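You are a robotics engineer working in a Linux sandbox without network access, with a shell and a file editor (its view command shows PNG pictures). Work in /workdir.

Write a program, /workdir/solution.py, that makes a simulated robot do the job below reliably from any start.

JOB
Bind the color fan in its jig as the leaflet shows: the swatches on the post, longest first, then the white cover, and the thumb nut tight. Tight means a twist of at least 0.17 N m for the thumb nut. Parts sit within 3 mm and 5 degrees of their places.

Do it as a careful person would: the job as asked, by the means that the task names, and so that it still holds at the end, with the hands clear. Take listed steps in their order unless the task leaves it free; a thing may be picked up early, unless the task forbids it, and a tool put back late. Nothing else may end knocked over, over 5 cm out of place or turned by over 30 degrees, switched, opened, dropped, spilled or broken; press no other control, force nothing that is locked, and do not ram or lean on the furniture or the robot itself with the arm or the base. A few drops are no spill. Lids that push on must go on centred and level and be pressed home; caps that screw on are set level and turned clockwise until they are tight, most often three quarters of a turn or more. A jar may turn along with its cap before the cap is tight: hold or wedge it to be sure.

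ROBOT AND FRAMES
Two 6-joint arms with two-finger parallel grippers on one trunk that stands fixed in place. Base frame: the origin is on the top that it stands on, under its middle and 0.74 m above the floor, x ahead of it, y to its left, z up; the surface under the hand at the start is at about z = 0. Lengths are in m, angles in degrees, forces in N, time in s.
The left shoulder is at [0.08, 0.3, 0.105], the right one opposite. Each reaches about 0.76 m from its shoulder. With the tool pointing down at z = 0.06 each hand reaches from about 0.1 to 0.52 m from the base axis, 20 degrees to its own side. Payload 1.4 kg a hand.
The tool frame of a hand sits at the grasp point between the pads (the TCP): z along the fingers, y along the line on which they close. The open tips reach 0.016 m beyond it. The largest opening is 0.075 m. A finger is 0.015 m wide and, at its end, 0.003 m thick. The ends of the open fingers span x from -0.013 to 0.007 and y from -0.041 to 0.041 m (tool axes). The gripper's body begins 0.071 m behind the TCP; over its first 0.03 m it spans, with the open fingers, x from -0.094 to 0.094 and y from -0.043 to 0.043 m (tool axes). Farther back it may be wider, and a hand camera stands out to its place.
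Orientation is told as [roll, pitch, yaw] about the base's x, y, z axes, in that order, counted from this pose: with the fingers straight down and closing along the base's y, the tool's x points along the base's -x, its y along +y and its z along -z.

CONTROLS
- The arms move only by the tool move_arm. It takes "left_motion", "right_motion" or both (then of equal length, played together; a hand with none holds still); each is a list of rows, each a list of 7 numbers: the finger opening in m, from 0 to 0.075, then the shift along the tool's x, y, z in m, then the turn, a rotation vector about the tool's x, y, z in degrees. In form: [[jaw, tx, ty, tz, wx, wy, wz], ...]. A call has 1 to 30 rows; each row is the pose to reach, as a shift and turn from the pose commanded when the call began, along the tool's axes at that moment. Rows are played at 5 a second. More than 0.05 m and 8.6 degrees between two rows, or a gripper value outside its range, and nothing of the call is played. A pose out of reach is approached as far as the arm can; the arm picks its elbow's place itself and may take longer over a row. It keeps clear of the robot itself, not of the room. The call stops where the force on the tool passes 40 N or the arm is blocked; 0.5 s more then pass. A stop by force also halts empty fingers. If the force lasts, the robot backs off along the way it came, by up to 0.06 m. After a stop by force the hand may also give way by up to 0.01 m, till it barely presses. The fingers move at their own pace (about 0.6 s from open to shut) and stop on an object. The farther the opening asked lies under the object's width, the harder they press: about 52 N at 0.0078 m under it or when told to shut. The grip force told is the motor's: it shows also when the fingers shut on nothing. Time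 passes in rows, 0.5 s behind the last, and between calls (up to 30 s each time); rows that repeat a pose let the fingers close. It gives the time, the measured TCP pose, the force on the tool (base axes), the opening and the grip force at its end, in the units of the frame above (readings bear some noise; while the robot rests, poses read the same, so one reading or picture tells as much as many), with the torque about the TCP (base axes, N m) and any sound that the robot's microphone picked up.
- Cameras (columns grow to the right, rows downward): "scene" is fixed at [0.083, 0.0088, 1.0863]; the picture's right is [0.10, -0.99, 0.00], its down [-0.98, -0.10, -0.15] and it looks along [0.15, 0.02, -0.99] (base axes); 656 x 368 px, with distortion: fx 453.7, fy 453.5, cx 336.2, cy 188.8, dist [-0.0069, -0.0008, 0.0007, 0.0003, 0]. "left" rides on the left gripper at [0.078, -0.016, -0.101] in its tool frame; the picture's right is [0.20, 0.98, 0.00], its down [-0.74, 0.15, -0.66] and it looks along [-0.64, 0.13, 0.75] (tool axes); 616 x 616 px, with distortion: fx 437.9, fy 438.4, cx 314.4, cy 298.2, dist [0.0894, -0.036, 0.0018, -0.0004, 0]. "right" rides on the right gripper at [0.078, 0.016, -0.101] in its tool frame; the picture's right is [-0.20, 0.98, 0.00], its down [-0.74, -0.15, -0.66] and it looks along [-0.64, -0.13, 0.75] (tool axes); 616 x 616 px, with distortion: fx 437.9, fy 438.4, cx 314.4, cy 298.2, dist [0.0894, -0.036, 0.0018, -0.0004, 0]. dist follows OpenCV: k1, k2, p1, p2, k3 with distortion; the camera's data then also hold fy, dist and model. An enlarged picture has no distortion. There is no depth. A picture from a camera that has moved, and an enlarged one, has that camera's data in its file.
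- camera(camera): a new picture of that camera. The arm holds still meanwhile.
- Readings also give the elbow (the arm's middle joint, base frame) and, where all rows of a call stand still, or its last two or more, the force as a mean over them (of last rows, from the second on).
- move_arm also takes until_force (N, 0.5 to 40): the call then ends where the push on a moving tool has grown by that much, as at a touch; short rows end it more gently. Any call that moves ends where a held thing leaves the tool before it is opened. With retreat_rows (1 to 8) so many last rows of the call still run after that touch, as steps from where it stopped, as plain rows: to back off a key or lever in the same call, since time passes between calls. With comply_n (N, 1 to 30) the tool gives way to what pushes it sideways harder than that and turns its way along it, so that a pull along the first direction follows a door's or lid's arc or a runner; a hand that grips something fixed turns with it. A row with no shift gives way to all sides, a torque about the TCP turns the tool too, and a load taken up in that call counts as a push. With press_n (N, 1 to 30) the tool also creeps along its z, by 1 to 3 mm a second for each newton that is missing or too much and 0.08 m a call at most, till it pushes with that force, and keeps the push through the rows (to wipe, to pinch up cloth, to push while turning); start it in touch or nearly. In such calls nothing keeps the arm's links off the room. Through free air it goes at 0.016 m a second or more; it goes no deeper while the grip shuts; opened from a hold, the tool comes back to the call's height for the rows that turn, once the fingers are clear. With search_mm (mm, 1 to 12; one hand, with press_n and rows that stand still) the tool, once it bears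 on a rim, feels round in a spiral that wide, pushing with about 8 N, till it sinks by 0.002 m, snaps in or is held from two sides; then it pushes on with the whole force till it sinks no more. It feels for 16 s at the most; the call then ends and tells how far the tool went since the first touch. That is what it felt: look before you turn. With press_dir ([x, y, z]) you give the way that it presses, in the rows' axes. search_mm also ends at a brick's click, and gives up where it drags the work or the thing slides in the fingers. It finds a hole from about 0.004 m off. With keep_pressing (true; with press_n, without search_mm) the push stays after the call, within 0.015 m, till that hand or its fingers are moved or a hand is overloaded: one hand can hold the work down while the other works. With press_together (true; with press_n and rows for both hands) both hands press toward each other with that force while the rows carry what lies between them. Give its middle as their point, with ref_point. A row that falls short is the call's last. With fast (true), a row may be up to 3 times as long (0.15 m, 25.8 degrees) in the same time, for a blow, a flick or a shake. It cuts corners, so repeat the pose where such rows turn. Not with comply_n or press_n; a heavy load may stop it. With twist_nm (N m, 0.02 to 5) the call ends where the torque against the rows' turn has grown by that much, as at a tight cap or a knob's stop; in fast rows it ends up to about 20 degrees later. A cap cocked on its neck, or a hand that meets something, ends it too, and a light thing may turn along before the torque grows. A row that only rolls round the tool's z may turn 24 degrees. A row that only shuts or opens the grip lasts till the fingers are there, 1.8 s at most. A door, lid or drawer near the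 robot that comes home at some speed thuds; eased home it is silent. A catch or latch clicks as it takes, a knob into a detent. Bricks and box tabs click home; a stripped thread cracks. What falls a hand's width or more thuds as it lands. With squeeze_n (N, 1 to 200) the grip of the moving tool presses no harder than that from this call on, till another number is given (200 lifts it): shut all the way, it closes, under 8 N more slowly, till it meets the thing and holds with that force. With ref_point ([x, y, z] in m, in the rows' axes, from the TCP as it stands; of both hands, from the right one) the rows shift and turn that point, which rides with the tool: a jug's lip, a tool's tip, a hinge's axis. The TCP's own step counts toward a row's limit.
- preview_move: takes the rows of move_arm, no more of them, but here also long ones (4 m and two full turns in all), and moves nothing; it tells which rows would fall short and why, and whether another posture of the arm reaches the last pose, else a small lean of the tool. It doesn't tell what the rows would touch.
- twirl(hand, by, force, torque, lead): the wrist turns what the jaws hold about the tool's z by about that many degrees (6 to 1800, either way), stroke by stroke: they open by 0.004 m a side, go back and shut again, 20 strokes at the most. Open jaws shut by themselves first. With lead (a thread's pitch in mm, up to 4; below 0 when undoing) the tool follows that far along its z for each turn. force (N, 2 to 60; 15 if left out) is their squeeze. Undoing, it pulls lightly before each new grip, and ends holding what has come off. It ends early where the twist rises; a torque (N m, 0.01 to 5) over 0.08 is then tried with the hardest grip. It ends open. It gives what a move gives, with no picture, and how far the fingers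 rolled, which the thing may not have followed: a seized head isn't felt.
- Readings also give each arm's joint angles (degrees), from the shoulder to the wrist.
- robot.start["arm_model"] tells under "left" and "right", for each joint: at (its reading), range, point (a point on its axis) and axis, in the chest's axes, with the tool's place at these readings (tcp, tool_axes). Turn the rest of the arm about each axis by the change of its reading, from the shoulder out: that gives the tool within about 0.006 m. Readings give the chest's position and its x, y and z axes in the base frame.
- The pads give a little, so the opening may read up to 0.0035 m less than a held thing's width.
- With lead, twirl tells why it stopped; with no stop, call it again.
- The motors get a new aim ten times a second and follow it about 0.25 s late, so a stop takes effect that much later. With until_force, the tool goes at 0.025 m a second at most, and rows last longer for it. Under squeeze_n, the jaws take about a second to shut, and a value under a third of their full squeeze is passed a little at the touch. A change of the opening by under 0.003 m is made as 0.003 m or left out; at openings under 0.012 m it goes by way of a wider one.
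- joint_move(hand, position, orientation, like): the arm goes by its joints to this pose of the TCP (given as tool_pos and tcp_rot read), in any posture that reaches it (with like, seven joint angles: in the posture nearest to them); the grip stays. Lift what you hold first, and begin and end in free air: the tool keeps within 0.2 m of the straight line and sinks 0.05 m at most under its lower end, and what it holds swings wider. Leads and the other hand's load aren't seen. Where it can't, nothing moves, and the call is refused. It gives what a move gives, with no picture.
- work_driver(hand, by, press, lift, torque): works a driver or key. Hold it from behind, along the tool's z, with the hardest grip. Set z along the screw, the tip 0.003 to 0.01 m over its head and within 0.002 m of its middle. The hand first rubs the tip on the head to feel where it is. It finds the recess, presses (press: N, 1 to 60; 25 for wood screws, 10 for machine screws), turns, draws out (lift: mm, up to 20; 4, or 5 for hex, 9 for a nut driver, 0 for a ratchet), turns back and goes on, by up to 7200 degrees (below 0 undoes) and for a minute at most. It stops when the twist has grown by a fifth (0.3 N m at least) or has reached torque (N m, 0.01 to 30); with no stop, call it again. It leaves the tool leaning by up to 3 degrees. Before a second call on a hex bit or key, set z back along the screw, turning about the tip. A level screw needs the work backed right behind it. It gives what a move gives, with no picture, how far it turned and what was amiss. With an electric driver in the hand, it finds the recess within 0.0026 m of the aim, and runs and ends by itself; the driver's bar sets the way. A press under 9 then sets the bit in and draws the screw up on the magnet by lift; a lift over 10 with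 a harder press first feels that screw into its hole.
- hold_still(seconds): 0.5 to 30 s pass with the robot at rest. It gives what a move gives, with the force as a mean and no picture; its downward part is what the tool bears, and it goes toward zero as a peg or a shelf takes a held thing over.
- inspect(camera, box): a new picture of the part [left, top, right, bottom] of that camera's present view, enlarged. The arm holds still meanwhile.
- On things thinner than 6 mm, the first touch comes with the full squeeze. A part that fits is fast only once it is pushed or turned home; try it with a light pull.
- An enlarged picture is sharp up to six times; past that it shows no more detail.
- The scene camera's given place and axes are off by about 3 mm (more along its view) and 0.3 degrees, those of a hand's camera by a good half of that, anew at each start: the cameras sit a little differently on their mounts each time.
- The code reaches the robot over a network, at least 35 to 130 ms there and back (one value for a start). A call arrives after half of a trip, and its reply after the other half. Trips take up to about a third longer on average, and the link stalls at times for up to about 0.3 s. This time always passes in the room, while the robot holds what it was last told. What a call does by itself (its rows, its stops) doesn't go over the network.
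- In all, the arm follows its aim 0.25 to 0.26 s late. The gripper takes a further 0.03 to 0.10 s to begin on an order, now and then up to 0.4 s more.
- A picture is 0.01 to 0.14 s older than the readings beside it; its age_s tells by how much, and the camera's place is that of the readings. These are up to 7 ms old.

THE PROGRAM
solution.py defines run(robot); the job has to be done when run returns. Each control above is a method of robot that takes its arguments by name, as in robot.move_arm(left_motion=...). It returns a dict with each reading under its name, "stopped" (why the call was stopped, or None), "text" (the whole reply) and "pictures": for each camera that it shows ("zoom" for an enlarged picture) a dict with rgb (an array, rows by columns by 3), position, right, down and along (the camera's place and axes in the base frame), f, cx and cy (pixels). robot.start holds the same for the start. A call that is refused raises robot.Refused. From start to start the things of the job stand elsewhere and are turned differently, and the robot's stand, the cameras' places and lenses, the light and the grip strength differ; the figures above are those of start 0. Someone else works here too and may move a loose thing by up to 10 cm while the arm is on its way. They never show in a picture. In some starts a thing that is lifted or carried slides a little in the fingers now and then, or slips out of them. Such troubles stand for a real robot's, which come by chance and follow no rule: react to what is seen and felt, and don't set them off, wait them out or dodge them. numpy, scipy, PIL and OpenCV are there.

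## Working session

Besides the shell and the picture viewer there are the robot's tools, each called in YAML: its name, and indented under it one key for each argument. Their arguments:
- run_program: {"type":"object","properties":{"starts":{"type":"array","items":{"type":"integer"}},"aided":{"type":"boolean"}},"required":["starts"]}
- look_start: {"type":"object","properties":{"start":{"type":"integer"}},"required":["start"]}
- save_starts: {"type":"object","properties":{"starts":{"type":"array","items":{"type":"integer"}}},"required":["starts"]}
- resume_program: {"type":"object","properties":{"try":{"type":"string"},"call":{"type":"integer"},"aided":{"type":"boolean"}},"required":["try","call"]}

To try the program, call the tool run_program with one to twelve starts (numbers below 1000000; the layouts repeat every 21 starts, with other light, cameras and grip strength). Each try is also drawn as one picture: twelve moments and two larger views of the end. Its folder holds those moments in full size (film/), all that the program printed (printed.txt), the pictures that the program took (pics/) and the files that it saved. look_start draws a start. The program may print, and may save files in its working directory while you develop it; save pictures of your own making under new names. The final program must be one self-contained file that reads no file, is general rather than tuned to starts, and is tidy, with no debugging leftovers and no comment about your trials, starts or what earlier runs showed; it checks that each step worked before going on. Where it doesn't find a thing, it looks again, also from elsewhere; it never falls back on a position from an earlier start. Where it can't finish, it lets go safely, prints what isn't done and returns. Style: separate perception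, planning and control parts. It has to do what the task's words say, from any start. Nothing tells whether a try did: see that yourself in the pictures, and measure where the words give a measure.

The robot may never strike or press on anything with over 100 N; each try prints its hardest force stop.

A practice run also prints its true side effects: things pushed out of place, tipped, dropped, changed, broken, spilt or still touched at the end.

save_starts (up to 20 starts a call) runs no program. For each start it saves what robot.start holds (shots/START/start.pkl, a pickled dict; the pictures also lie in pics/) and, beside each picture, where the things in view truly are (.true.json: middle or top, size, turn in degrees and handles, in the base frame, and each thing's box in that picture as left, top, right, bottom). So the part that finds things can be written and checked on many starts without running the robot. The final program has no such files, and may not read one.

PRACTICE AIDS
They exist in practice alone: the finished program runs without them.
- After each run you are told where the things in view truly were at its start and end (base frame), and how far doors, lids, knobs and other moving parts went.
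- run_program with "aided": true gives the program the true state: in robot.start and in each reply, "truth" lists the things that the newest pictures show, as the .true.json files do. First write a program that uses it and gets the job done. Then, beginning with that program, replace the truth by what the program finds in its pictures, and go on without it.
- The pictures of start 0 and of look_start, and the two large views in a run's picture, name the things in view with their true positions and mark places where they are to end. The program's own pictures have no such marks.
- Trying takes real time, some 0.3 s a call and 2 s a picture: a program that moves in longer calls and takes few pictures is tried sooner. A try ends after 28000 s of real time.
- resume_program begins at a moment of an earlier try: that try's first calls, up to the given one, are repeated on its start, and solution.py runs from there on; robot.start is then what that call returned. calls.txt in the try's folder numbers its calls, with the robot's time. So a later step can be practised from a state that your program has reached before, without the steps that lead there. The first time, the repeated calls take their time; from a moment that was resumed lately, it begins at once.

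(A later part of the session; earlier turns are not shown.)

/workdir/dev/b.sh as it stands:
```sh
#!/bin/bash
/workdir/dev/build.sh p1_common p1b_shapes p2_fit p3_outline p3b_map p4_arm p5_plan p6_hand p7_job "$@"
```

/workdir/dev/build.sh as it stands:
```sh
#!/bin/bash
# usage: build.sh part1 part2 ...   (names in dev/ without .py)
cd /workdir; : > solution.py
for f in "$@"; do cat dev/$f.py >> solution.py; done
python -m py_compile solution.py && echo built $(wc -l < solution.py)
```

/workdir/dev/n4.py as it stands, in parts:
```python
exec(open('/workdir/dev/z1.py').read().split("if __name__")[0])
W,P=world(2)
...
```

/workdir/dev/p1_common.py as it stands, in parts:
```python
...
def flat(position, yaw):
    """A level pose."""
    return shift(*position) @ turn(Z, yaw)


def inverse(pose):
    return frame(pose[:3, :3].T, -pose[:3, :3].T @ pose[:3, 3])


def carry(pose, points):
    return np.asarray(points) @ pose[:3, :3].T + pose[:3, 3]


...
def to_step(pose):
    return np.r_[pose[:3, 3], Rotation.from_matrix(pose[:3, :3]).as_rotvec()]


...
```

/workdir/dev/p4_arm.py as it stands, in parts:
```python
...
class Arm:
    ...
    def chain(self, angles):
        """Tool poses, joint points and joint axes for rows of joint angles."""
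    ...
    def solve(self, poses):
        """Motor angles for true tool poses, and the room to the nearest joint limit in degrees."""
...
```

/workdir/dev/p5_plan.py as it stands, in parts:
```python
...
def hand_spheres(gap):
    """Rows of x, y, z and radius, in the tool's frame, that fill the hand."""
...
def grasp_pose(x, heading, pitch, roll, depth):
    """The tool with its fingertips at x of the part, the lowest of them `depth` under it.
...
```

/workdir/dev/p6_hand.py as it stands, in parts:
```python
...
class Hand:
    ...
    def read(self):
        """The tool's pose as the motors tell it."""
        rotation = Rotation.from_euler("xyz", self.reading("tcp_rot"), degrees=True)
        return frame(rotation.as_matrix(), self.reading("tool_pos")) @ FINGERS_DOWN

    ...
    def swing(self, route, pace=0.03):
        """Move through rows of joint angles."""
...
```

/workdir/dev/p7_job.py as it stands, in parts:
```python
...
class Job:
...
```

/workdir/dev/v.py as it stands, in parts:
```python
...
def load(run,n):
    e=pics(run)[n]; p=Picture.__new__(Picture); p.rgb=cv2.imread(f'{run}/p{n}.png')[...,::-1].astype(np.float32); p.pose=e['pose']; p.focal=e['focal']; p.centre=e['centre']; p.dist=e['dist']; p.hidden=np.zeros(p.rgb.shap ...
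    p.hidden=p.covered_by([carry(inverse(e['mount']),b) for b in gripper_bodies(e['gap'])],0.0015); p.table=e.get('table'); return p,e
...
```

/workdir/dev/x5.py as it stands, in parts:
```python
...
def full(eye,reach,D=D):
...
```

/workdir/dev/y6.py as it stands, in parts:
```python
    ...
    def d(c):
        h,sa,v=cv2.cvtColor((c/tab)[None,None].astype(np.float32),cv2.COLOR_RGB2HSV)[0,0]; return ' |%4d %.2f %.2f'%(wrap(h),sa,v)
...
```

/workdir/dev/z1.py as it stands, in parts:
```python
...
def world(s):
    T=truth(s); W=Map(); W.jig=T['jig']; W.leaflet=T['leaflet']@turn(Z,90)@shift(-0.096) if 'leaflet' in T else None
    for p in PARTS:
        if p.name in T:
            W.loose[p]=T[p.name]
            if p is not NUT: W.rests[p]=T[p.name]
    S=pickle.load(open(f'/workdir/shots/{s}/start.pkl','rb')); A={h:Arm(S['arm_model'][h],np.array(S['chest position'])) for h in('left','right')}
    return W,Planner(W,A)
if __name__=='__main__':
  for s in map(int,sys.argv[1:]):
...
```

```bash
cd /workdir; cat /tmp/z1.txt | grep -n NONE | cut -c1-250; for s in 2 0 19; do echo == $s; sed -n '/PLAN thumb/,$p' runs/020_start$s/log.txt | grep -v "^left_\|^right_\|^chest\|^clock" | cut -c1-175 | sed 's/ br .*//' ; done
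```

```text
3: 2 | r x 20 h-180 p -0 | l x 15 h  0 p 10 | l x 10 h  0 p 10 | r x 35 h-180 p -0 | l x 25 h  0 p 10 | NONE | r x 0 h 80 p -0 d-3.9 14s
== 2
#12 PLAN thumb nut right x0 h70 p-0 r0 d-3.9 
 calibrated right p0 0.96 en 77/77 pi 27/32 po 67/74 si 90/90 [ -3.98   4.56   0.33 | -0.01  0.60  3.13]
 locate p1 (457 -17 -2.2 y-0.0 l0.3) 0.96
 follow (457 -17 -1.8 y-0.0 l0.2) tips [ 0.8  0.1 28.8] p2 0.99
 follow (457 -17 -1.3 y-0.0 l0.2) tips [-0.2 -0.9  9.9] p3 0.94
 follow (457 -16 -1.5 y-0.0 l0.2) tips [ 1.3 -0.9  6.6] p4 0.94
 follow (456 -15 -1.1 y-0.0 l0.2) tips [ 0.9 -1.   1.6] p5 0.95
 follow (456 -15 -1.4 y-0.0 l0.2) tips [-0.8 -2.3  2.3] p6 0.94
 follow (456 -15 -1.3 y-0.0 l0.2) tips [ 1.3 -0.6  4.8] p7 0.94
 held [  1.10   0.03  20.38 depth -4.3 p9 0.99
 #39 post [ -1.14   1.49  66.00 |  0.27  0.15 -135.76] lag [0. 0. 0.] held [ 1.1  0.  20.4] jig [-0.9 -0.1  1.6] | p10 0.99
 #41 post [ -0.45  -0.12  56.88 | -0.10 -0.07 -134.87] lag [-0.3  0.4 -0.3] held [ 1.1  0.  20.4] jig [-0.9 -0.3  1.5] | p11 1.00
 #43 post [  0.93  -0.50  51.11 |  0.11 -0.01 -134.75] lag [-0.5 -0.7  1. ] held [ 1.1  0.  20.4] jig [-0.7  0.1  1.7] | p12 0.97
 #44 nudged [ -1.15  -0.73  43.78 | -0.29  0.22 -134.55] lag [-1.   0.7  4.8]
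TIGHTEN at 44 [ -1.15  -0.73  43.78 | -0.29  0.22 -134.55] lag [-1.   0.7  4.8]
 follow (316 -20 44.3 y135.0 l0.2) tips [-1.4 -0.1  7.7] p13 1.00
 follow (316 -21 44.4 y135.0 l0.4) tips [ 0.  -0.6  6.1] p14 0.99
 follow (317 -21 44.5 y135.0 l0.5) tips [0.5 0.1 2.4] p15 1.00
 follow (316 -21 44.9 y135.0 l0.5) tips [0.5 0.3 2.4] p16 1.00
 follow (317 -21 44.4 y135.0 l0.4) tips [0.5 0.6 2.4] p17 1.00
 follow (316 -21 43.9 y135.0 l0.3) tips [ 0.2 -2.1  6.4] p18 1.00
 follow (316 -21 43.8 y135.0 l0.4) tips [0.4 0.4 2.3] p19 1.00
 follow (317 -22 44.2 y135.0 l0.5) tips [0.3 0.8 2.5] p20 1.00
 follow (316 -21 43.5 y135.0 l0.2) tips [-1.6  0.6  2.7] p21 0.99
 follow (316 -21 42.6 y135.0 l0.3) tips [-1.  -0.8  7. ] p22 1.00
 follow (316 -21 42.9 y135.0 l0.4) tips [-0.1 -0.   2.7] p23 1.00
 follow (316 -21 42.7 y135.0 l0.3) tips [-0.7  1.1  2.1] p24 1.00
 follow (315 -21 42.3 y135.0 l0.4) tips [0.4 0.9 3. ] p25 1.00
 follow (316 -21 42.2 y135.0 l0.2) tips [0.3 0.6 5.7] p26 0.99
 follow (316 -21 41.9 y135.0 l0.3) tips [ 0.5 -0.2  4. ] p27 1.00
 follow (316 -21 41.6 y135.0 l0.3) tips [0.7 0.  3.4] p28 1.00
 follow (316 -21 41.0 y135.0 l0.3) tips [ 0.8 -0.1  3.1] p29 0.97
 follow (316 -20 40.3 y135.0 l0.2) tips [ 0.1 -0.4  5.7] p30 0.99
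 follow (316 -21 40.4 y135.0 l0.3) tips [0.1 0.2 3.5] p31 0.99
 follow (317 -21 40.2 y135.0 l0.3) tips [1.3 1.8 1.8] p32 0.99
 follow (317 -22 40.3 y135.0 l0.5) tips [0.9 1.2 2. ] p33 0.99
 follow (317 -21 40.2 y135.0 l0.5) tips [ 1.2 -0.7  4.7] p34 0.99
 follow (317 -22 39.4 y135.0 l0.3) tips [-0.7 -3.1  9.1] p35 0.97
 follow (316 -21 39.7 y135.0 l0.3) tips [-0.7 -0.2  3.1] p36 0.94
STOP stopped in row 25 (right hand): the torque grew by the amount asked; the commanded pose is now the measured one
#151 twist stop stopped in row 25 (right hand): the torque grew by the amount asked; the commanded pose is now the measured one nut [ 0.3 -0.9 41.6] l0.5 1.00 intool [-0.3 -0.
right joints allow a turn about the tool's z of: [40.0, -200.0]
stopped in row 25 (right hand): the torque grew by the amount asked; the commanded pose is now the measured one
  step 0 j6 73.8 T [-0.02, 0.04, 0.09] F [1.2, 0.7, 1.3] gap 23.4 []
  step 1 j6 76.0 T [0.01, 0.0, 0.22] F [-2.3, -2.8, 0.0] gap 23.4 []
  step 2 j6 78.9 T [-0.02, 0.06, 0.24] F [2.4, 0.6, 1.0] gap 23.4 []
  step 3 j6 81.8 T [0.09, 0.03, 0.25] F [2.6, 0.2, -0.8] gap 23.4 []
  step 4 j6 84.2 T [0.01, 0.06, 0.33] F [1.5, 0.7, 0.6] gap 23.4 []
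  step 5 j6 86.0 T [0.05, 0.05, 0.53] F [1.4, -0.3, -0.1] gap 23.4 []
  step 6 j6 88.9 T [0.01, 0.04, 0.63] F [2.0, 0.2, 0.5] gap 23.4 []
  step 7 j6 91.9 T [0.06, 0.02, 0.59] F [1.7, -0.2, 0.4] gap 23.8 []
  step 8 j6 95.5 T [0.0, 0.04, 0.51] F [2.1, 1.2, -0.1] gap 23.8 []
  step 9 j6 99.1 T [0.1, -0.02, 0.41] F [2.8, 2.2, -0.9] gap 23.8 []
  step 10 j6 102.7 T [0.02, 0.04, 0.32] F [2.1, 0.9, 1.0] gap 23.8 []
  step 11 j6 106.3 T [0.01, 0.02, 0.24] F [2.3, 0.8, 0.6] gap 23.4 []
  step 12 j6 109.3 T [0.08, 0.0, 0.23] F [3.0, 1.4, -0.1] gap 23.4 []
  step 13 j6 112.0 T [0.01, 0.01, 0.32] F [2.3, 0.5, 0.6] gap 23.1 []
#166 end nut [-0.5  0.5 37.9] l0.4 0.79 intool [ 0.5 -0.1 18.5] F [2.3, 0.5, 0.6] T 0.32 j6 112
#168 opened nut [-0.6  0.2 38. ] l0.6 0.86 intool [ 0.8 -1.2 18.4] F [0.1, -0.3, -0.4] T 0.02 j6 114
 SEATED True thumb nut [ -0.21   0.23  -0.47 | -0.21  0.12  0.00] p40 0.92
real time 1074
== 0
#199 PLAN thumb nut right x0 h80 p-0 r0 d-3.9 
 locate p62 (450 -62 -1.5 y-0.0 l1.3) 1.00
 follow (451 -62 -1.6 y0.0 l0.8) tips [-0.2  0.  29.7] p63 0.99
 follow (451 -63 -1.6 y0.0 l1.0) tips [-0.3 -0.7 11.7] p64 0.97
 follow (451 -62 -1.7 y0.0 l1.0) tips [0.2 0.6 3.9] p65 0.88
 held [ -0.47  -0.11  16.35 depth -0.1 p67 1.00
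 #216 post [ -1.16   0.40  71.49 |  0.80  0.73 -135.61] lag [0. 0. 0.] held [-0.5 -0.1 16.4] jig [-0.6 -0.1  2.3] | p68 1.00
 #218 post [ -0.66  -1.17  58.37 |  0.21  0.24 -134.64] lag [-0.7  0.3  1. ] held [-0.5 -0.1 16.4] jig [-0.3  0.3  1.9] | p69 0.98
 #220 post [ -0.28   0.34  50.97 | -0.08 -0.17 -135.01] lag [-0.1  0.6  2.1] held [-0.5 -0.1 16.4] jig [-0.4  0.3  2. ] | p70 0.97
 #221 nudged [ -0.49   0.07  43.60 | -0.23  0.18 -135.02] lag [-0.1  0.9  5.7]
TIGHTEN at 221 [ -0.49   0.07  43.60 | -0.23  0.18 -135.02] lag [-0.1  0.9  5.7]
 follow (313 -29 45.0 y135.1 l0.1) tips [-2.8  0.8  1.3] p71 0.99
 follow (313 -29 44.9 y135.1 l0.1) tips [-0.8  0.4  3.4] p72 1.00
 follow (313 -29 44.2 y135.1 l0.2) tips [-1.4 -0.4  4.7] p73 1.00
 follow (312 -29 43.6 y135.1 l0.2) tips [-1.2 -1.   7.3] p74 1.00
 follow (312 -29 43.7 y135.1 l0.3) tips [-1.1  0.5  2.4] p75 1.00
 follow (312 -28 43.6 y135.1 l0.1) tips [-0.2 -0.9  4. ] p76 0.98
 follow (312 -28 42.9 y135.1 l0.2) tips [ 0.3 -0.7  5.5] p77 1.00
 follow (313 -29 43.5 y135.1 l0.3) tips [0.2 0.2 3.1] p78 1.00
 follow (312 -29 42.6 y135.1 l0.1) tips [-0.3  0.4  2.2] p79 1.00
 follow (312 -29 42.7 y135.1 l0.1) tips [-0.2 -0.3  2.5] p80 1.00
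 follow (312 -28 42.1 y135.1 l0.1) tips [ 0.4 -0.2  5.5] p81 1.00
 follow (312 -29 42.0 y135.1 l0.2) tips [0.3 0.7 3. ] p82 1.00
 follow (313 -29 41.6 y135.1 l0.3) tips [-0.2  1.   3.4] p83 1.00
 follow (312 -28 40.8 y135.1 l0.2) tips [0.9 0.6 4.3] p84 0.98
 follow (312 -29 40.5 y135.1 l0.2) tips [-0.5 -0.4  6.1] p85 1.00
 follow (312 -29 40.5 y135.1 l0.3) tips [-0.5  0.2  3.9] p86 1.00
 follow (313 -29 40.5 y135.1 l0.2) tips [0.6 1.5 3.4] p87 1.00
 follow (312 -29 40.0 y135.1 l0.0) tips [1.  0.5 5.3] p88 0.92
 follow (313 -30 39.1 y135.1 l0.2) tips [1.2 1.1 4.4] p89 0.93
STOP stopped in row 3 (right hand): the torque grew by the amount asked; the commanded pose is now the measured one
#323 twist stop stopped in row 3 (right hand): the torque grew by the amount asked; the commanded pose is now the measured one nut [ 0.3 -0.6 37.6] l1.1 0.86 intool [ 1.3 -0.1
right joints allow a turn about the tool's z of: [200.0, -30.0]
stopped in row 3 (right hand): the torque grew by the amount asked; the commanded pose is now the measured one
  step 0 j6 -77.0 T [-0.04, -0.02, 0.11] F [-1.4, -0.9, 0.7] gap 23.3 []
  step 1 j6 -74.2 T [0.03, -0.03, 0.19] F [-1.1, -1.6, 0.8] gap 23.3 []
  step 2 j6 -71.4 T [0.04, 0.09, 0.24] F [3.6, 3.4, 0.8] gap 23.3 []
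  step 3 j6 -68.9 T [-0.07, 0.04, 0.26] F [0.2, -1.5, -0.2] gap 23.3 []
  step 4 j6 -65.9 T [-0.03, 0.03, 0.28] F [-1.8, -2.0, -0.1] gap 23.3 []
  step 5 j6 -63.3 T [-0.09, 0.07, 0.3] F [0.1, -1.0, -1.0] gap 23.3 []
  step 6 j6 -60.8 T [-0.09, 0.07, 0.3] F [-1.0, -0.7, 0.8] gap 23.3 []
  step 7 j6 -57.9 T [0.0, 0.05, 0.32] F [-0.5, -2.6, -0.2] gap 23.3 []
  step 8 j6 -55.4 T [-0.15, 0.09, 0.36] F [-0.8, -1.1, 1.1] gap 23.3 []
  step 9 j6 -52.8 T [-0.11, 0.12, 0.39] F [1.3, 0.8, 0.4] gap 23.3 []
  step 10 j6 -50.5 T [-0.16, 0.1, 0.4] F [0.5, 0.4, 0.3] gap 23.3 []
  step 11 j6 -47.4 T [-0.11, 0.08, 0.45] F [1.9, 1.2, 1.2] gap 23.3 []
  step 12 j6 -44.8 T [-0.13, 0.11, 0.48] F [2.5, 1.7, 0.5] gap 23.3 []
  step 13 j6 -42.6 T [-0.13, 0.07, 0.47] F [0.4, 0.6, 0.3] gap 23.3 []
#338 end nut [-0.1  0.1 37.5] l1.1 0.90 intool [ 0.9 -0.3 20.6] F [0.4, 0.6, 0.3] T 0.47 j6 -43
#340 opened nut [-0.2  0.1 37.1] l0.6 0.93 intool [ 0.4 -1.6 20.8] F [0.5, 1.6, 0.2] T 0.1 j6 -40
 SEATED True thumb nut [ -0.06   0.13  -0.84 | -0.14 -0.45 -0.01] p93 0.94
real time 2459
== 19
#241 PLAN thumb nut right x0 h0 p-0 r0 d-3.9 
 locate p77 (252 -160 0.7 y0.0 l0.5) 0.92
#244 PLAN thumb nut right x0 h0 p-0 r0 d-3.9 
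 locate p78 (252 -161 0.7 y0.0 l0.6) 0.97
 follow (252 -159 0.1 y-0.0 l0.3) tips [-0.9 -2.2 28.4] p79 0.99
 follow (252 -159 0.1 y-0.0 l0.1) tips [ 0.1 -1.7 11.6] p80 0.96
 follow (252 -159 0.1 y-0.0 l0.3) tips [-0.1 -0.7  3.1] p81 1.00
 held [ -0.76  -0.03  18.13 depth -2.1 p83 1.00
 #259 post [  0.94   2.10  69.89 |  0.39  0.60 -145.63] lag [0. 0. 0.] held [-0.8 -0.  18.1] jig [-0.6 -0.6  0.3] | p84 1.00
 #261 post [ -0.51   0.12  58.66 | -0.13  0.30 -144.75] lag [-0.1  0.8  1.7] held [-0.8 -0.  18.1] jig [-1.  -0.9  0.4] | p85 0.99
 #263 post [ -0.12  -0.53  48.44 |  0.13 -0.26 -144.86] lag [-0.5  0.8  0.2] held [-0.8 -0.  18.1] jig [-0.9 -0.7  0.4] | p86 1.00
 #264 nudged [ -1.09  -0.78  44.46 | -0.05 -0.19 -144.95] lag [-1.   1.8  4.6]
TIGHTEN at 264 [ -1.09  -0.78  44.46 | -0.05 -0.19 -144.95] lag [-1.   1.8  4.6]
 follow (320 -77 43.6 y125.3 l0.3) tips [ 1.2 -0.6  4.1] p87 1.00
 follow (321 -78 43.0 y125.3 l0.3) tips [ 0.2 -0.5  4.4] p88 1.00
 follow (320 -78 42.5 y125.3 l0.4) tips [ 0.5 -1.3  6.1] p89 1.00
 follow (320 -78 42.8 y125.3 l0.5) tips [-0.   0.3  2.4] p90 1.00
 follow (320 -78 42.0 y125.3 l0.3) tips [ 0.9 -0.1  5.3] p91 1.00
 follow (320 -78 41.3 y125.3 l0.3) tips [-1.3  0.6  5.4] p92 1.00
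 follow (320 -78 40.9 y125.3 l0.2) tips [-0.6  0.3  5.8] p93 1.00
 follow (320 -77 41.1 y125.3 l0.3) tips [-0.1 -0.   3. ] p94 1.00
 follow (320 -77 40.5 y125.3 l0.4) tips [-0.4 -1.1  5.5] p95 0.99
 follow (320 -77 40.3 y125.3 l0.6) tips [-0.4  0.4  3.2] p96 0.99
 follow (320 -77 39.9 y125.3 l0.3) tips [0.1 1.4 3.2] p97 0.99
 follow (320 -78 39.6 y125.3 l0.3) tips [0.3 2.1 2.8] p98 0.98
 follow (320 -77 39.1 y125.3 l0.3) tips [0.4 1.  3. ] p99 0.99
 follow (320 -77 38.4 y125.3 l0.4) tips [-0.1  1.1  5.1] p100 1.00
 follow (321 -77 37.7 y125.3 l0.2) tips [0.7 1.6 3.8] p101 0.97
STOP stopped in row 3 (right hand): the torque grew by the amount asked; the commanded pose is now the measured one
#358 twist stop stopped in row 3 (right hand): the torque grew by the amount asked; the commanded pose is now the measured one nut [ 0.3 -0.5 37.9] l0.6 0.90 intool [ 0.5 -0.1
right joints allow a turn about the tool's z of: [200.0, -40.0]
stopped in row 3 (right hand): the torque grew by the amount asked; the commanded pose is now the measured one
  step 0 j6 -75.3 T [-0.07, 0.02, 0.14] F [-0.4, -2.0, 0.2] gap 23.1 []
  step 1 j6 -72.6 T [-0.03, 0.05, 0.22] F [-0.9, -1.0, -0.5] gap 23.1 []
  step 2 j6 -70.2 T [-0.03, 0.04, 0.24] F [-1.2, -0.7, -0.5] gap 23.1 []
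  step 3 j6 -67.1 T [0.0, 0.07, 0.27] F [-1.3, -2.8, 0.0] gap 23.1 []
  step 4 j6 -64.8 T [-0.03, 0.04, 0.24] F [-1.6, -1.6, -0.4] gap 23.1 []
  step 5 j6 -62.0 T [-0.01, 0.06, 0.34] F [-0.5, -1.1, -0.3] gap 23.1 []
  step 6 j6 -59.4 T [0.01, 0.1, 0.34] F [-1.4, -1.8, 0.2] gap 23.1 []
  step 7 j6 -57.0 T [0.01, 0.11, 0.37] F [0.6, -0.4, -0.1] gap 23.1 []
  step 8 j6 -54.0 T [0.06, 0.09, 0.41] F [-0.6, -1.5, 0.6] gap 23.1 []
  step 9 j6 -51.5 T [0.06, 0.07, 0.43] F [-1.2, -1.8, -0.4] gap 23.1 []
  step 10 j6 -48.9 T [0.01, 0.08, 0.44] F [-1.1, -1.4, 0.3] gap 23.1 []
  step 11 j6 -46.3 T [-0.03, 0.09, 0.47] F [-1.0, -1.2, -0.1] gap 23.1 []
  step 12 j6 -43.9 T [0.03, 0.07, 0.51] F [-1.3, -1.6, -0.8] gap 23.3 []
#372 end nut [-0.4  0.6 37.6] l0.2 0.90 intool [ 0.2 -0.1 19. ] F [-1.3, -1.6, -0.8] T 0.51 j6 -44
#374 opened nut [-0.7  0.4 37.4] l0.1 0.96 intool [-0.2 -1.2 19.3] F [-1.7, -0.5, -1.0] T 0.07 j6 -41
 SEATED True thumb nut [ -0.26   0.28  -0.04 | -0.34 -0.45 -0.03] p105 0.96
real time 3009
```

```bash
cd /workdir; for s in 4 3; do grep "step \|STOP" runs/020_start$s/log.txt | cut -c1-120 | awk '{printf "%s ", ($1=="step"? $4"/"$8: $0)}'; echo; done; for s in 0 2 3 4 19; do grep twist_nm runs/020_start$s/calls.log | sed 's/.* T \[[^,]*,[^,]*, \([^]]*\)\].*/\1/' | tr '\n' ' '; echo; done; python - <<'E'
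import cv2,glob,numpy as np
f=sorted(glob.glob('/workdir/runs/020_start2/pics/*.png')); print([x.split('/')[-1] for x in f[:14]])
a=cv2.imread('/workdir/runs/020_start2/film/'+sorted(__import__('os').listdir('/workdir/runs/020_start2/film'))[0]); b=cv2.imread('/workdir/runs/020_start2/film/'+sorted(__import__('os').listdir('/workdir/runs/020_start2/film'))[-1]); print(a.shape,b.shape)
c=cv2.imread('/workdir/shots/2/pics/000_scene.png'); c=cv2.resize(c[110:250,360:520],None,fx=5,fy=5,interpolation=cv2.INTER_CUBIC)
a=cv2.resize(a,None,fx=700/a.shape[0],fy=700/a.shape[0])
cv2.imwrite('/workdir/m.png',np.hstack([a,c]))
E
cat /tmp/z1.txt | cut -c1-330
```

```text
STOP stopped in row 25 (right hand): the torque grew by the amount asked; the commanded pose is now the measured one 80.2/0.18] 82.6/0.29] 85.6/0.21] 88.6/0.28] 91.0/0.39] 92.7/0.56] 95.9/0.63] 99.3/0.57] 102.6/0.5] 106.3/0.45] 109.5/0.38] 113.3/0.27] 115.9/0.21] 115.9/0.23] 
STOP stopped in row 25 (right hand): the torque grew by the amount asked; the commanded pose is now the measured one 75.9/0.15] 78.9/0.21] 81.5/0.19] 84.2/0.24] 87.0/0.27] 90.1/0.28] 93.0/0.31] 95.8/0.35] 98.8/0.36] 101.5/0.35] 104.5/0.38] 107.4/0.36] 110.6/0.5] 113.5/0.53] 
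0.1 0.08 0.11 0.07 0.06 0.11 0.05 0.11 0.08 0.08 0.06 0.19 -0.07 
0.12 0.07 0.07 0.06 0.03 0.09 0.09 0.08 0.08 0.07 0.09 -0.11 
0.08 0.09 0.08 0.07 0.1 0.04 0.06 0.02 0.08 0.03 0.11 -0.02 
0.11 0.14 0.12 0.03 0.11 0.09 0.08 0.08 0.08 0.09 0.08 -0.11 
0.08 0.1 0.13 0.09 0.0 0.08 0.09 0.1 0.11 0.05 0.04 0.15 -0.11 
['000_left.png', '000_right.png', '000_scene.png', '001_scene.png', '002_zoom.png', '003_zoom.png', '004_zoom.png', '005_zoom.png', '009_scene.png', '010_zoom.png', '011_zoom.png', '012_zoom.png', '013_zoom.png', '014_zoom.png']
(400, 640, 3) (400, 640, 3)
 0 | r x 20 h-180 p -0 | l x 15 h  0 p 10 | r x 40 h-180 p 10 | r x 35 h-180 p -0 | r x 35 h-180 p 10 | r x 35 h-180 p -0 d-0.0 | r x 0 h 60 p -0 d-3.9 1s
 1 | r x 20 h-180 p -0 | l x 15 h  0 p 10 | l x 10 h  0 p 10 | r x 35 h-180 p -0 | l x 25 h  0 p 10 | r x 35 h-180 p -0 d-0.0 | r x 0 h 120 p -0 d-3.9 1s
 2 | r x 20 h-180 p -0 | l x 15 h  0 p 10 | l x 10 h  0 p 10 | r x 35 h-180 p -0 | l x 25 h  0 p 10 | NONE | r x 0 h 80 p -0 d-3.9 14s
 3 | r x 20 h-180 p -0 | l x 15 h  0 p 10 | r x 40 h-180 p 40 | r x 35 h-180 p -0 | l x 25 h  0 p 10 | r x 35 h-180 p -0 d-0.0 | r x 0 h  0 p -0 d-3.9 2s
 4 | r x 20 h-180 p -0 | r x 50 h-180 p 20 | l x 40 h  0 p -0 | r x 35 h-180 p -0 | r x 40 h-180 p 20 | r x 35 h-180 p -0 d-0.0 | r x 0 h -60 p -0 d-3.9 2s
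 5 | r x 15 h  0 p 10 | r x 10 h  0 p -0 | r x 40 h-180 p 10 | r x 0 h -9 p 40 r 11 d5.7 -> (0.35 -0.24 -45) r x 15 h  0 p -0 d-0.0 | r x 35 h-180 p -0 | r x 20 h  0 p -0 d-0.0 | r x 0 h 110 p 45 d-3.9 -> (0.32 -0.03 -170) r x 0 h-110 p -0 d-3.9 6s
 6 | r x 20 h-180 p -0 | l x 10 h  0 p 10 | r x 50 h-180 p 10 | r x 35 h-180 p -0 | r x 35 h-180 p 10 | r x 20 h-180 p-10 d-0.0 | r x 0 h  0 p -0 d-3.9 1s
 7 | r x 20 h-180 p -0 | l x 15 h  0 p 10 | l x 10 h  0 p 10 | r x 35 h-180 p -0 | l x 25 h  0 p 10 | r x 35 h-180 p -0 d-0.0 | r x 0 h  0 p -0 d-3.9 1s
 8 | r x 20 h-180 p -0 | l x 10 h  0 p 10 | r x 40 h-180 p 10 | r x 35 h-180 p -0 | r x 35 h-180 p 20 | r x 50 h  0 p-20 d-0.0 | r x 0 h -50 p -0 d-3.9 1s
 9 | r x 15 h  0 p -0 | r x 50 h-180 p -0 | r x 55 h  0 p-20 -> (0.23 -0.12 -45) r x 35 h-180 p -0 d-0.0 | r x 0 h  0 p 20 | r x 35 h-180 p -0 | r x 20 h  0 p -0 d-0.0 | r x 0 h  0 p -0 d-3.9 4s
10 | r x 20 h-180 p -0 | l x 10 h  0 p 10 | l x 5 h  0 p 10 | r x 35 h-180 p -0 | r x 35 h-180 p 20 | r x 35 h-180 p -0 d-0.0 | r x 0 h 120 p -0 d-3.9 1s
11 | r x 15 h  0 p 30 | r x 10 h-180 p-10 | r x 45 h-180 p-20 | r x 0 h -9 p 40 r 11 d5.7 -> (0.41 -0.30 -45) r x 15 h  0 p -0 d-0.0 | r x 35 h-180 p-20 | r x 20 h  0 p 20 d-0.0 | r x 0 h  0 p -0 d-3.9 3s
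12 | r x 20 h-180 p -0 | l x 15 h  0 p 10 | r x 50 h-180 p 10 | r x 35 h-180 p -0 | r x 35 h-180 p 10 | r x 25 h  0 p-20 -> (0.38 -0.15 -89) r x 35 h-180 p -0 d-0.0 | l x 0 h-110 p -0 d-3.9 5s
13 | r x 20 h-180 p -0 | l x 15 h  0 p 10 | l x 10 h  0 p 10 | r x 35 h-180 p -0 | l x 25 h  0 p 10 | r x 35 h-180 p -0 d-0.0 | r x 0 h -20 p -0 d-3.9 1s
14 | r x 20 h-180 p -0 | l x 15 h  0 p 10 | l x 10 h  0 p 10 | r x 35 h-180 p -0 | l x 25 h  0 p 10 | r x 35 h-180 p -0 d-0.0 | r x 0 h  0 p -0 d-3.9 1s
15 | r x 20 h-180 p -0 | l x 10 h  0 p 10 | r x 40 h-180 p 10 | r x 35 h-180 p -0 | r x 35 h-180 p 10 | r x 40 h  0 p-20 d-0.0 | r x 0 h 170 p -0 d-3.9 2s
16 | r x 20 h-180 p -0 | l x 15 h  0 p 10 | l x 10 h  0 p 10 | r x 35 h-180 p -0 | l x 25 h  0 p 10 | r x 35 h-180 p -0 d-0.0 | r x 0 h  0 p -0 d-3.9 1s
17 | r x 20 h-180 p -0 | l x 15 h  0 p 10 | l x 40 h  0 p 10 | r x 35 h-180 p -0 | l x 25 h  0 p 10 | r x 35 h-180 p -0 d-0.0 | r x 0 h  0 p -0 d-3.9 1s
18 | r x 15 h  0 p 30 | r x 10 h  0 p -0 | r x 40 h  0 p -0 | r x 5 h  0 p 40 -> (0.41 -0.30 -45) r x 15 h  0 p -0 d-0.0 | r x 25 h  0 p -0 | r x 20 h  0 p 30 d-0.0 | r x 0 h  0 p -0 d-3.9 3s
19 | r x 0 h-180 p-10 | l x 10 h  0 p 10 | l x 5 h  0 p 10 | r x 0 h-180 p-10 | r x 35 h-180 p 10 | r x 40 h  0 p-20 d-0.0 | r x 0 h -60 p -0 d-3.9 1s
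```

View /workdir/m.png

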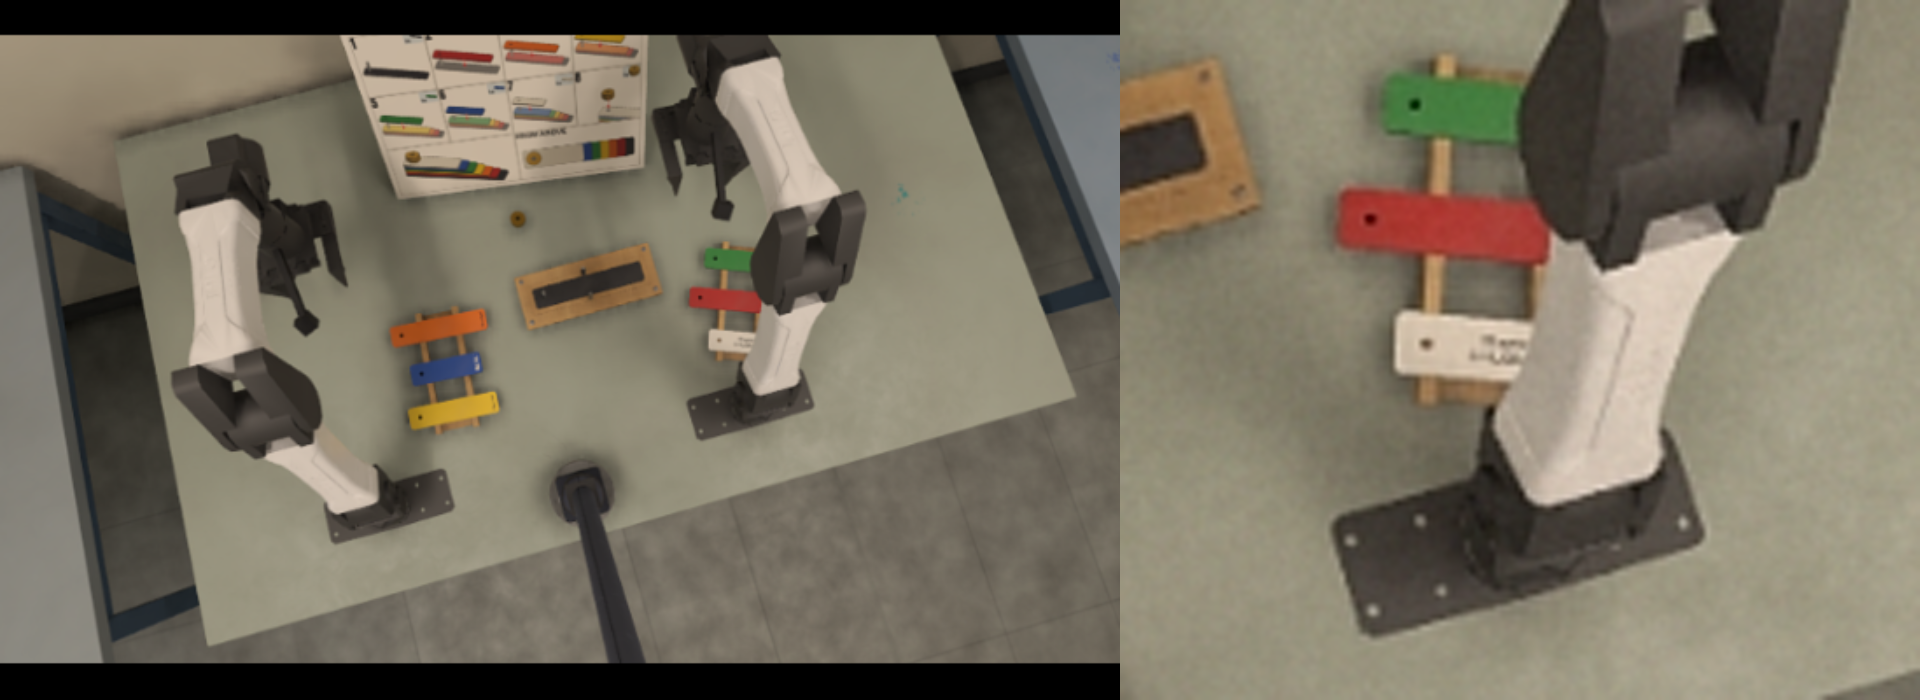

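```bash
cd /workdir/dev; cat > e10.py <<'E'

def _work(j):
    h=j.hands['right']; R=j.robot.r; rng=np.random.default_rng(0); out=[]
    h.swing([np.radians([20,0,110,70,90,0])]); C=h.read
    cover=flat((0.1728,-0.2792,0.012),-111); zero=np.zeros(11); h.arm.errors=zero
    cands=[(cover@grasp_pose(x,hd,p,r,0),0.05,(x,hd,p,r)) for hd in(0,180) for p in(-40,-30,-20,-10,0,10,20,30,40) for r in(-14,0,14) for x in(-0.01,0.0,0.02)]
    for k in range(500):
        b=rng.uniform(-0.3,1.3); d=rng.uniform(0.07,0.16)
        cands.append((flat((0.08+d*np.cos(b),-0.3+d*np.sin(b),rng.choice([0.004,0.012,0.012,0.04,0.08])),np.degrees(b)+rng.uniform(-110,110))@grasp_pose(0,180,rng.uniform(-30,40),rng.choice([-14,0,0,14]),0),rng.choice([0.034,0.05]),None))
    for T,jaw,tag in cands:
        a,room=h.arm.solve([T])
        if room[0]<1: continue
        path=h.arm.chain(np.linspace(h.angles,a[0],7)[1:])[0]; rows=[]
        for P in path: s=to_step(inverse(C)@P); rows.append([float(jaw),*s[:3].tolist(),*np.degrees(s[3:]).tolist()])
        try: t=R.preview_move(right_motion=rows)['text']
        except R.Refused as e: t='REFUSED '+str(e)
        out.append((T,jaw,tag,a[0],t))
    pickle.dump(out,open('prev.pkl','wb')); print(len(out))
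Job.work=_work
E
./b.sh dbg trace e10
```

```text
built 1900
```

run_program:
  starts: [2]

```text
start 2: the program ran to its end; ended at 32 s after 381 calls; force stops 0; side effects: none; picture: runs/021_start2/film.png
truly, at the start (base frame, m): red swatch middle [0.224, -0.334, 0.014], turned -111.0 degrees; orange swatch middle [0.313, 0.153, 0.014], turned -94.0 degrees; yellow swatch middle [0.178, 0.162, 0.014], turned -94.0 degrees; green swatch middle [0.288, -0.358, 0.014], turned -111.0 degrees; blue swatch middle [0.245, 0.158, 0.014], turned -94.0 degrees; fan front cover middle [0.161, -0.31, 0.014], turned -111.0 degrees; thumb nut middle [0.459, -0.017, 0.008], turned 5.0 degrees; drying rest middle [0.224, -0.334, 0.006], turned -111.0 degrees; drying rest middle [0.245, 0.158, 0.006], turned -94.0 degrees; fan back cover middle [0.318, -0.1, 0.028], turned -90.0 degrees; fan leaflet middle [0.616, -0.053, 0.133], turned -98.0 degrees
truly, at the end (base frame, m): red swatch middle [0.224, -0.334, 0.014], turned -111.0 degrees; orange swatch middle [0.313, 0.153, 0.014], turned -94.0 degrees; yellow swatch middle [0.178, 0.162, 0.014], turned -94.0 degrees; green swatch middle [0.288, -0.358, 0.014], turned -111.0 degrees; blue swatch middle [0.245, 0.158, 0.014], turned -94.0 degrees; fan front cover middle [0.161, -0.31, 0.014], turned -111.0 degrees; thumb nut middle [0.459, -0.017, 0.008], turned 5.0 degrees; drying rest middle [0.224, -0.334, 0.006], turned -111.0 degrees; fan back cover middle [0.318, -0.1, 0.028], turned -90.0 degrees; drying rest middle [0.245, 0.158, 0.006], turned -94.0 degrees; fan leaflet middle [0.616, -0.053, 0.133], turned -98.0 degrees
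380
real time 189
```

```bash
cd /workdir/dev; cat > n5.py <<'E'
exec(open('/workdir/dev/z1.py').read().split("if __name__")[0])
import re,collections
D=pickle.load(open('/workdir/runs/021_start2/prev.pkl','rb')); W,P=world(2); A=P.arms['right']; A.errors=np.zeros(11)
print(collections.Counter(re.sub(r'[-\d.]+','#',d[4])[:230] for d in D).most_common(8))
ok=np.array(['every row' in d[4] for d in D]); print(ok.mean())
print([(d[2],int(o)) for d,o in zip(D,ok) if d[2] and d[2][3]==0])
print('rolled ok',[d[2] for d,o in zip(D,ok) if d[2] and d[2][3] and o])
E
python n5.py
```

```text
[('every row is in reach', 136), ("right hand would fall short: row # (row #: the arm would meet the robot's body; short by # m and # degrees; no clear posture reaches the last pose from here; it does with the tool turned by [#, #, #] degrees about the base axes)", 82), ("right hand would fall short: row #, # (row #: the arm would meet the robot's body; short by # m and # degrees; no clear posture reaches the last pose from here; it does with the tool turned by [#, #, #] degrees about the base axes", 47), ("right hand would fall short: row #, #, # (row #: the arm would meet the robot's body; short by # m and # degrees; no clear posture reaches the last pose from here)", 46), ("right hand would fall short: row #, # (row #: the arm would meet the robot's body; short by # m and # degrees; no clear posture reaches the last pose from here)", 44), ("right hand would fall short: row # (row #: the arm would meet the robot's body; short by # m and # degrees; no clear posture reaches the last pose from here)", 12), ("right hand would fall short: row #, #, # (row #: the arm would meet the robot's body; short by # m and # degrees; no clear posture reaches the last pose from here; it does with the tool turned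 by [#, #, #] degrees about the base a", 10), ("right hand would fall short: row #, #, #, # (row #: the arm would meet the robot's body; short by # m and # degrees; no clear posture reaches the last pose from here)", 3)]
0.35789473684210527
[((-0.01, 0, -40, 0), 0), ((0.0, 0, -40, 0), 0), ((0.02, 0, -40, 0), 0), ((-0.01, 0, -30, 0), 0), ((0.0, 0, -30, 0), 0), ((0.02, 0, -30, 0), 0), ((-0.01, 0, -20, 0), 0), ((0.0, 0, -20, 0), 0), ((0.02, 0, -20, 0), 0), ((-0.01, 0, -10, 0), 0), ((0.0, 0, -10, 0), 0), ((0.02, 0, -10, 0), 0), ((-0.01, 0, 0, 0), 0), ((0.0, 0, 0, 0), 0), ((0.02, 0, 0, 0), 0), ((0.0, 0, 10, 0), 0), ((0.02, 0, 10, 0), 0), ((-0.01, 180, -40, 0), 1), ((0.0, 180, -40, 0), 1), ((0.02, 180, -40, 0), 1), ((-0.01, 180, -30, 0), 1), ((0.0, 180, -30, 0), 1), ((0.02, 180, -30, 0), 1), ((-0.01, 180, -20, 0), 1), ((0.0, 180, -20, 0), 1), ((0.02, 180, -20, 0), 1), ((-0.01, 180, -10, 0), 1), ((0.0, 180, -10, 0), 1), ((0.02, 180, -10, 0), 0), ((-0.01, 180, 0, 0), 1), ((0.0, 180, 0, 0), 0), ((0.02, 180, 0, 0), 0), ((-0.01, 180, 10, 0), 0), ((0.0, 180, 10, 0), 0), ((0.02, 180, 10, 0), 0), ((-0.01, 180, 20, 0), 0), ((0.0, 180, 20, 0), 0), ((0.02, 180, 20, 0), 0), ((-0.01, 180, 30, 0), 0), ((0.0, 180, 30, 0), 0), ((0.02, 180, 30, 0), 0), ((-0.01, 180, 40, 0), 0), ((0.0, 180, 40, 0), 0)]
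rolled ok [(-0.01, 180, -40, -14), (-0.01, 180, -40, 14), (0.0, 180, -40, 14), (0.02, 180, -40, 14), (-0.01, 180, -30, 14), (0.0, 180, -30, 14), (0.02, 180, -30, 14), (-0.01, 180, -20, 14), (0.0, 180, -20, 14), (0.02, 180, -20, 14), (-0.01, 180, -10, 14), (0.0, 180, -10, 14), (0.02, 180, -10, 14), (-0.01, 180, 0, 14), (0.0, 180, 0, 14), (-0.01, 180, 10, 14), (0.0, 180, 10, 14)]
```

```bash
cd /workdir/dev; cat >> n5.py <<'E'
print('---')
res=[]
S=[]
for T,jaw,tag,a,t in D:
    sp=hand_spheres(jaw); c=carry(T,sp[:,:3])-A.base; S.append((np.hypot(c[:,0],c[:,1]),c[:,2],sp[:,3],sp[:,2]))
rad,z,r,tz=(np.array(x) for x in zip(*S))
for z0 in(0,0.03,0.05,0.07,0.09,0.105):
  for z1 in(0.05,0.07,0.09,0.105,0.13):
    if z1<z0: continue
    d=(np.hypot(rad,np.maximum(np.maximum(z0-z,z-z1),0))-r).min(1)
    thr=np.sort(d[~ok])[::-1]; res.append(((d[ok]>thr[1]).mean(),z0,z1,thr[:4].round(4),d[ok].min()))
for x in sorted(res,key=lambda x:-x[0])[:6]: print(x)
for name,m in(('tips',tz[0]>-0.02),('fingers',(tz[0]<=-0.02)&(tz[0]>-0.07)),('body',tz[0]<-0.07)):
    d=(rad-r)[:,m].min(1); print(name,np.sort(d[ok])[:6].round(3),np.sort(d[~ok])[-6:].round(3))
x=[(d[2],(rad[i]-r[i])[tz[0]>-0.02].min().round(3),(rad[i]-r[i])[(tz[0]<=-0.02)&(tz[0]>-0.07)].min().round(3),(rad[i]-r[i])[tz[0]<-0.07].min().round(3),int(ok[i])) for i,d in enumerate(D) if d[2] and d[2][1]==180 and d[2][3]==0 and d[2][2]<=0]
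for l in x: print(*l)
E
python n5.py | sed -n '/---/,$p'
```

```text
---
(np.float64(0.5661764705882353), 0.07, 0.07, array([0.1091, 0.0956, 0.0956, 0.095 ]), np.float64(0.05888832536207671))
(np.float64(0.5588235294117647), 0.09, 0.09, array([0.1001, 0.0925, 0.0921, 0.0898]), np.float64(0.059266050914771704))
(np.float64(0.5441176470588235), 0.05, 0.07, array([0.1089, 0.0956, 0.0956, 0.095 ]), np.float64(0.05888832536207671))
(np.float64(0.5441176470588235), 0.07, 0.09, array([0.1001, 0.0925, 0.0921, 0.0893]), np.float64(0.05847909194106371))
(np.float64(0.5367647058823529), 0, 0.13, array([0.0925, 0.0879, 0.0875, 0.087 ]), np.float64(0.05545426375784088))
(np.float64(0.5367647058823529), 0.03, 0.13, array([0.0925, 0.0879, 0.0875, 0.087 ]), np.float64(0.05545426375784088))
tips [0.077 0.078 0.079 0.079 0.079 0.08 ] [0.117 0.119 0.121 0.125 0.127 0.131]
fingers [0.072 0.074 0.074 0.074 0.075 0.076] [0.094 0.094 0.096 0.098 0.105 0.109]
body [0.052 0.054 0.054 0.054 0.055 0.057] [0.084 0.085 0.085 0.086 0.09  0.093]
(-0.01, 180, -40, 0) 0.097 0.111 0.09 1
(0.0, 180, -40, 0) 0.09 0.102 0.083 1
(0.02, 180, -40, 0) 0.079 0.087 0.071 1
(-0.01, 180, -30, 0) 0.096 0.105 0.073 1
(0.0, 180, -30, 0) 0.09 0.097 0.067 1
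(0.02, 180, -30, 0) 0.079 0.082 0.059 1
(-0.01, 180, -20, 0) 0.096 0.099 0.06 1
(0.0, 180, -20, 0) 0.089 0.091 0.057 1
(0.02, 180, -20, 0) 0.078 0.076 0.054 1
(-0.01, 180, -10, 0) 0.095 0.091 0.054 1
(0.0, 180, -10, 0) 0.087 0.083 0.054 1
(0.02, 180, -10, 0) 0.075 0.068 0.057 0
(-0.01, 180, 0, 0) 0.09 0.08 0.055 1
(0.0, 180, 0, 0) 0.084 0.073 0.058 0
(0.02, 180, 0, 0) 0.072 0.059 0.058 0
```

```bash
cd /workdir/dev; cat > n6.py <<'E'
exec(open('/workdir/dev/z1.py').read().split("if __name__")[0])
D=pickle.load(open('/workdir/runs/021_start2/prev.pkl','rb')); W,P=world(2); A=P.arms['right']; A.errors=np.zeros(11)
ok=np.array(['every row' in d[4] for d in D]); T=np.array([d[0] for d in D]); J=np.array([d[1] for d in D])
pts=np.array([(x,y,z,g) for x in np.arange(-0.09,0.101,0.01) for y,g in((0,0),(0.015,0),(0.03,0),(0.045,0),(0,1),(0.012,1),(0.025,1)) for z in np.arange(-0.18,0.02,0.01)])
for z0,z1 in((0,0.06),(0,0.08),(0,0.105),(0,0.13),(0.105,0.105),(0.06,0.06)):
    d=np.full((len(D),len(pts)),9.)
    for s in(-1,1):
        p=np.repeat(pts[None,:,:3],len(D),0).copy(); p[...,1]=s*(p[...,1]+pts[:,3]*J[:,None]/2)
        c=p@T[:,:3,:3].transpose(0,2,1)+T[:,None,:3,3]-A.base
        d=np.minimum(d,np.hypot(np.hypot(c[...,0],c[...,1]),np.maximum(np.maximum(z0-c[...,2],c[...,2]-z1),0)))
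    thr=d[ok].min(0); rej=d[~ok]<thr; left=np.ones((~ok).sum(),bool); o=[]
    for k in range(5):
        i=rej[left].sum(0).argmax(); left&=~rej[:,i]; o.append('%s r%.0f left %d'%((pts[i]*[1e3,1e3,1e3,1]).round().astype(int).tolist(),thr[i]*1e3,left.sum()))
    print(z0,z1,(~ok).sum(),' | '.join(o))
E
python n6.py
```

```text
0 0.06 244 [-20, 0, -50, 0] r127 left 52 | [-90, 0, 10, 1] r92 left 41 | [60, 0, 0, 0] r98 left 33 | [-10, 30, -10, 0] r87 left 28 | [-50, 45, -60, 0] r88 left 24
0 0.08 244 [-20, 0, -50, 0] r126 left 39 | [-50, 30, -60, 0] r99 left 29 | [60, 0, -30, 0] r98 left 21 | [-10, 12, -40, 1] r91 left 17 | [-30, 0, -20, 0] r117 left 15
0 0.105 244 [-20, 0, -50, 0] r126 left 36 | [-50, 45, -70, 0] r85 left 27 | [60, 0, -40, 0] r98 left 19 | [-10, 30, -50, 0] r96 left 15 | [-40, 30, -110, 0] r101 left 14
0 0.13 244 [-20, 0, -70, 0] r124 left 49 | [-40, 15, -80, 0] r114 left 35 | [-10, 0, -50, 1] r101 left 25 | [60, 0, -40, 0] r98 left 18 | [-40, 30, -110, 0] r101 left 15
0.105 0.105 244 [-20, 0, -60, 0] r129 left 30 | [-40, 15, -80, 0] r117 left 21 | [60, 0, -40, 0] r99 left 14 | [-10, 25, -60, 1] r85 left 11 | [-40, 30, -110, 0] r102 left 10
0.06 0.06 244 [-20, 0, -50, 0] r127 left 52 | [-90, 0, -10, 0] r120 left 40 | [60, 0, 0, 0] r98 left 33 | [-30, 0, 0, 0] r115 left 28 | [0, 30, -50, 0] r93 left 24
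```

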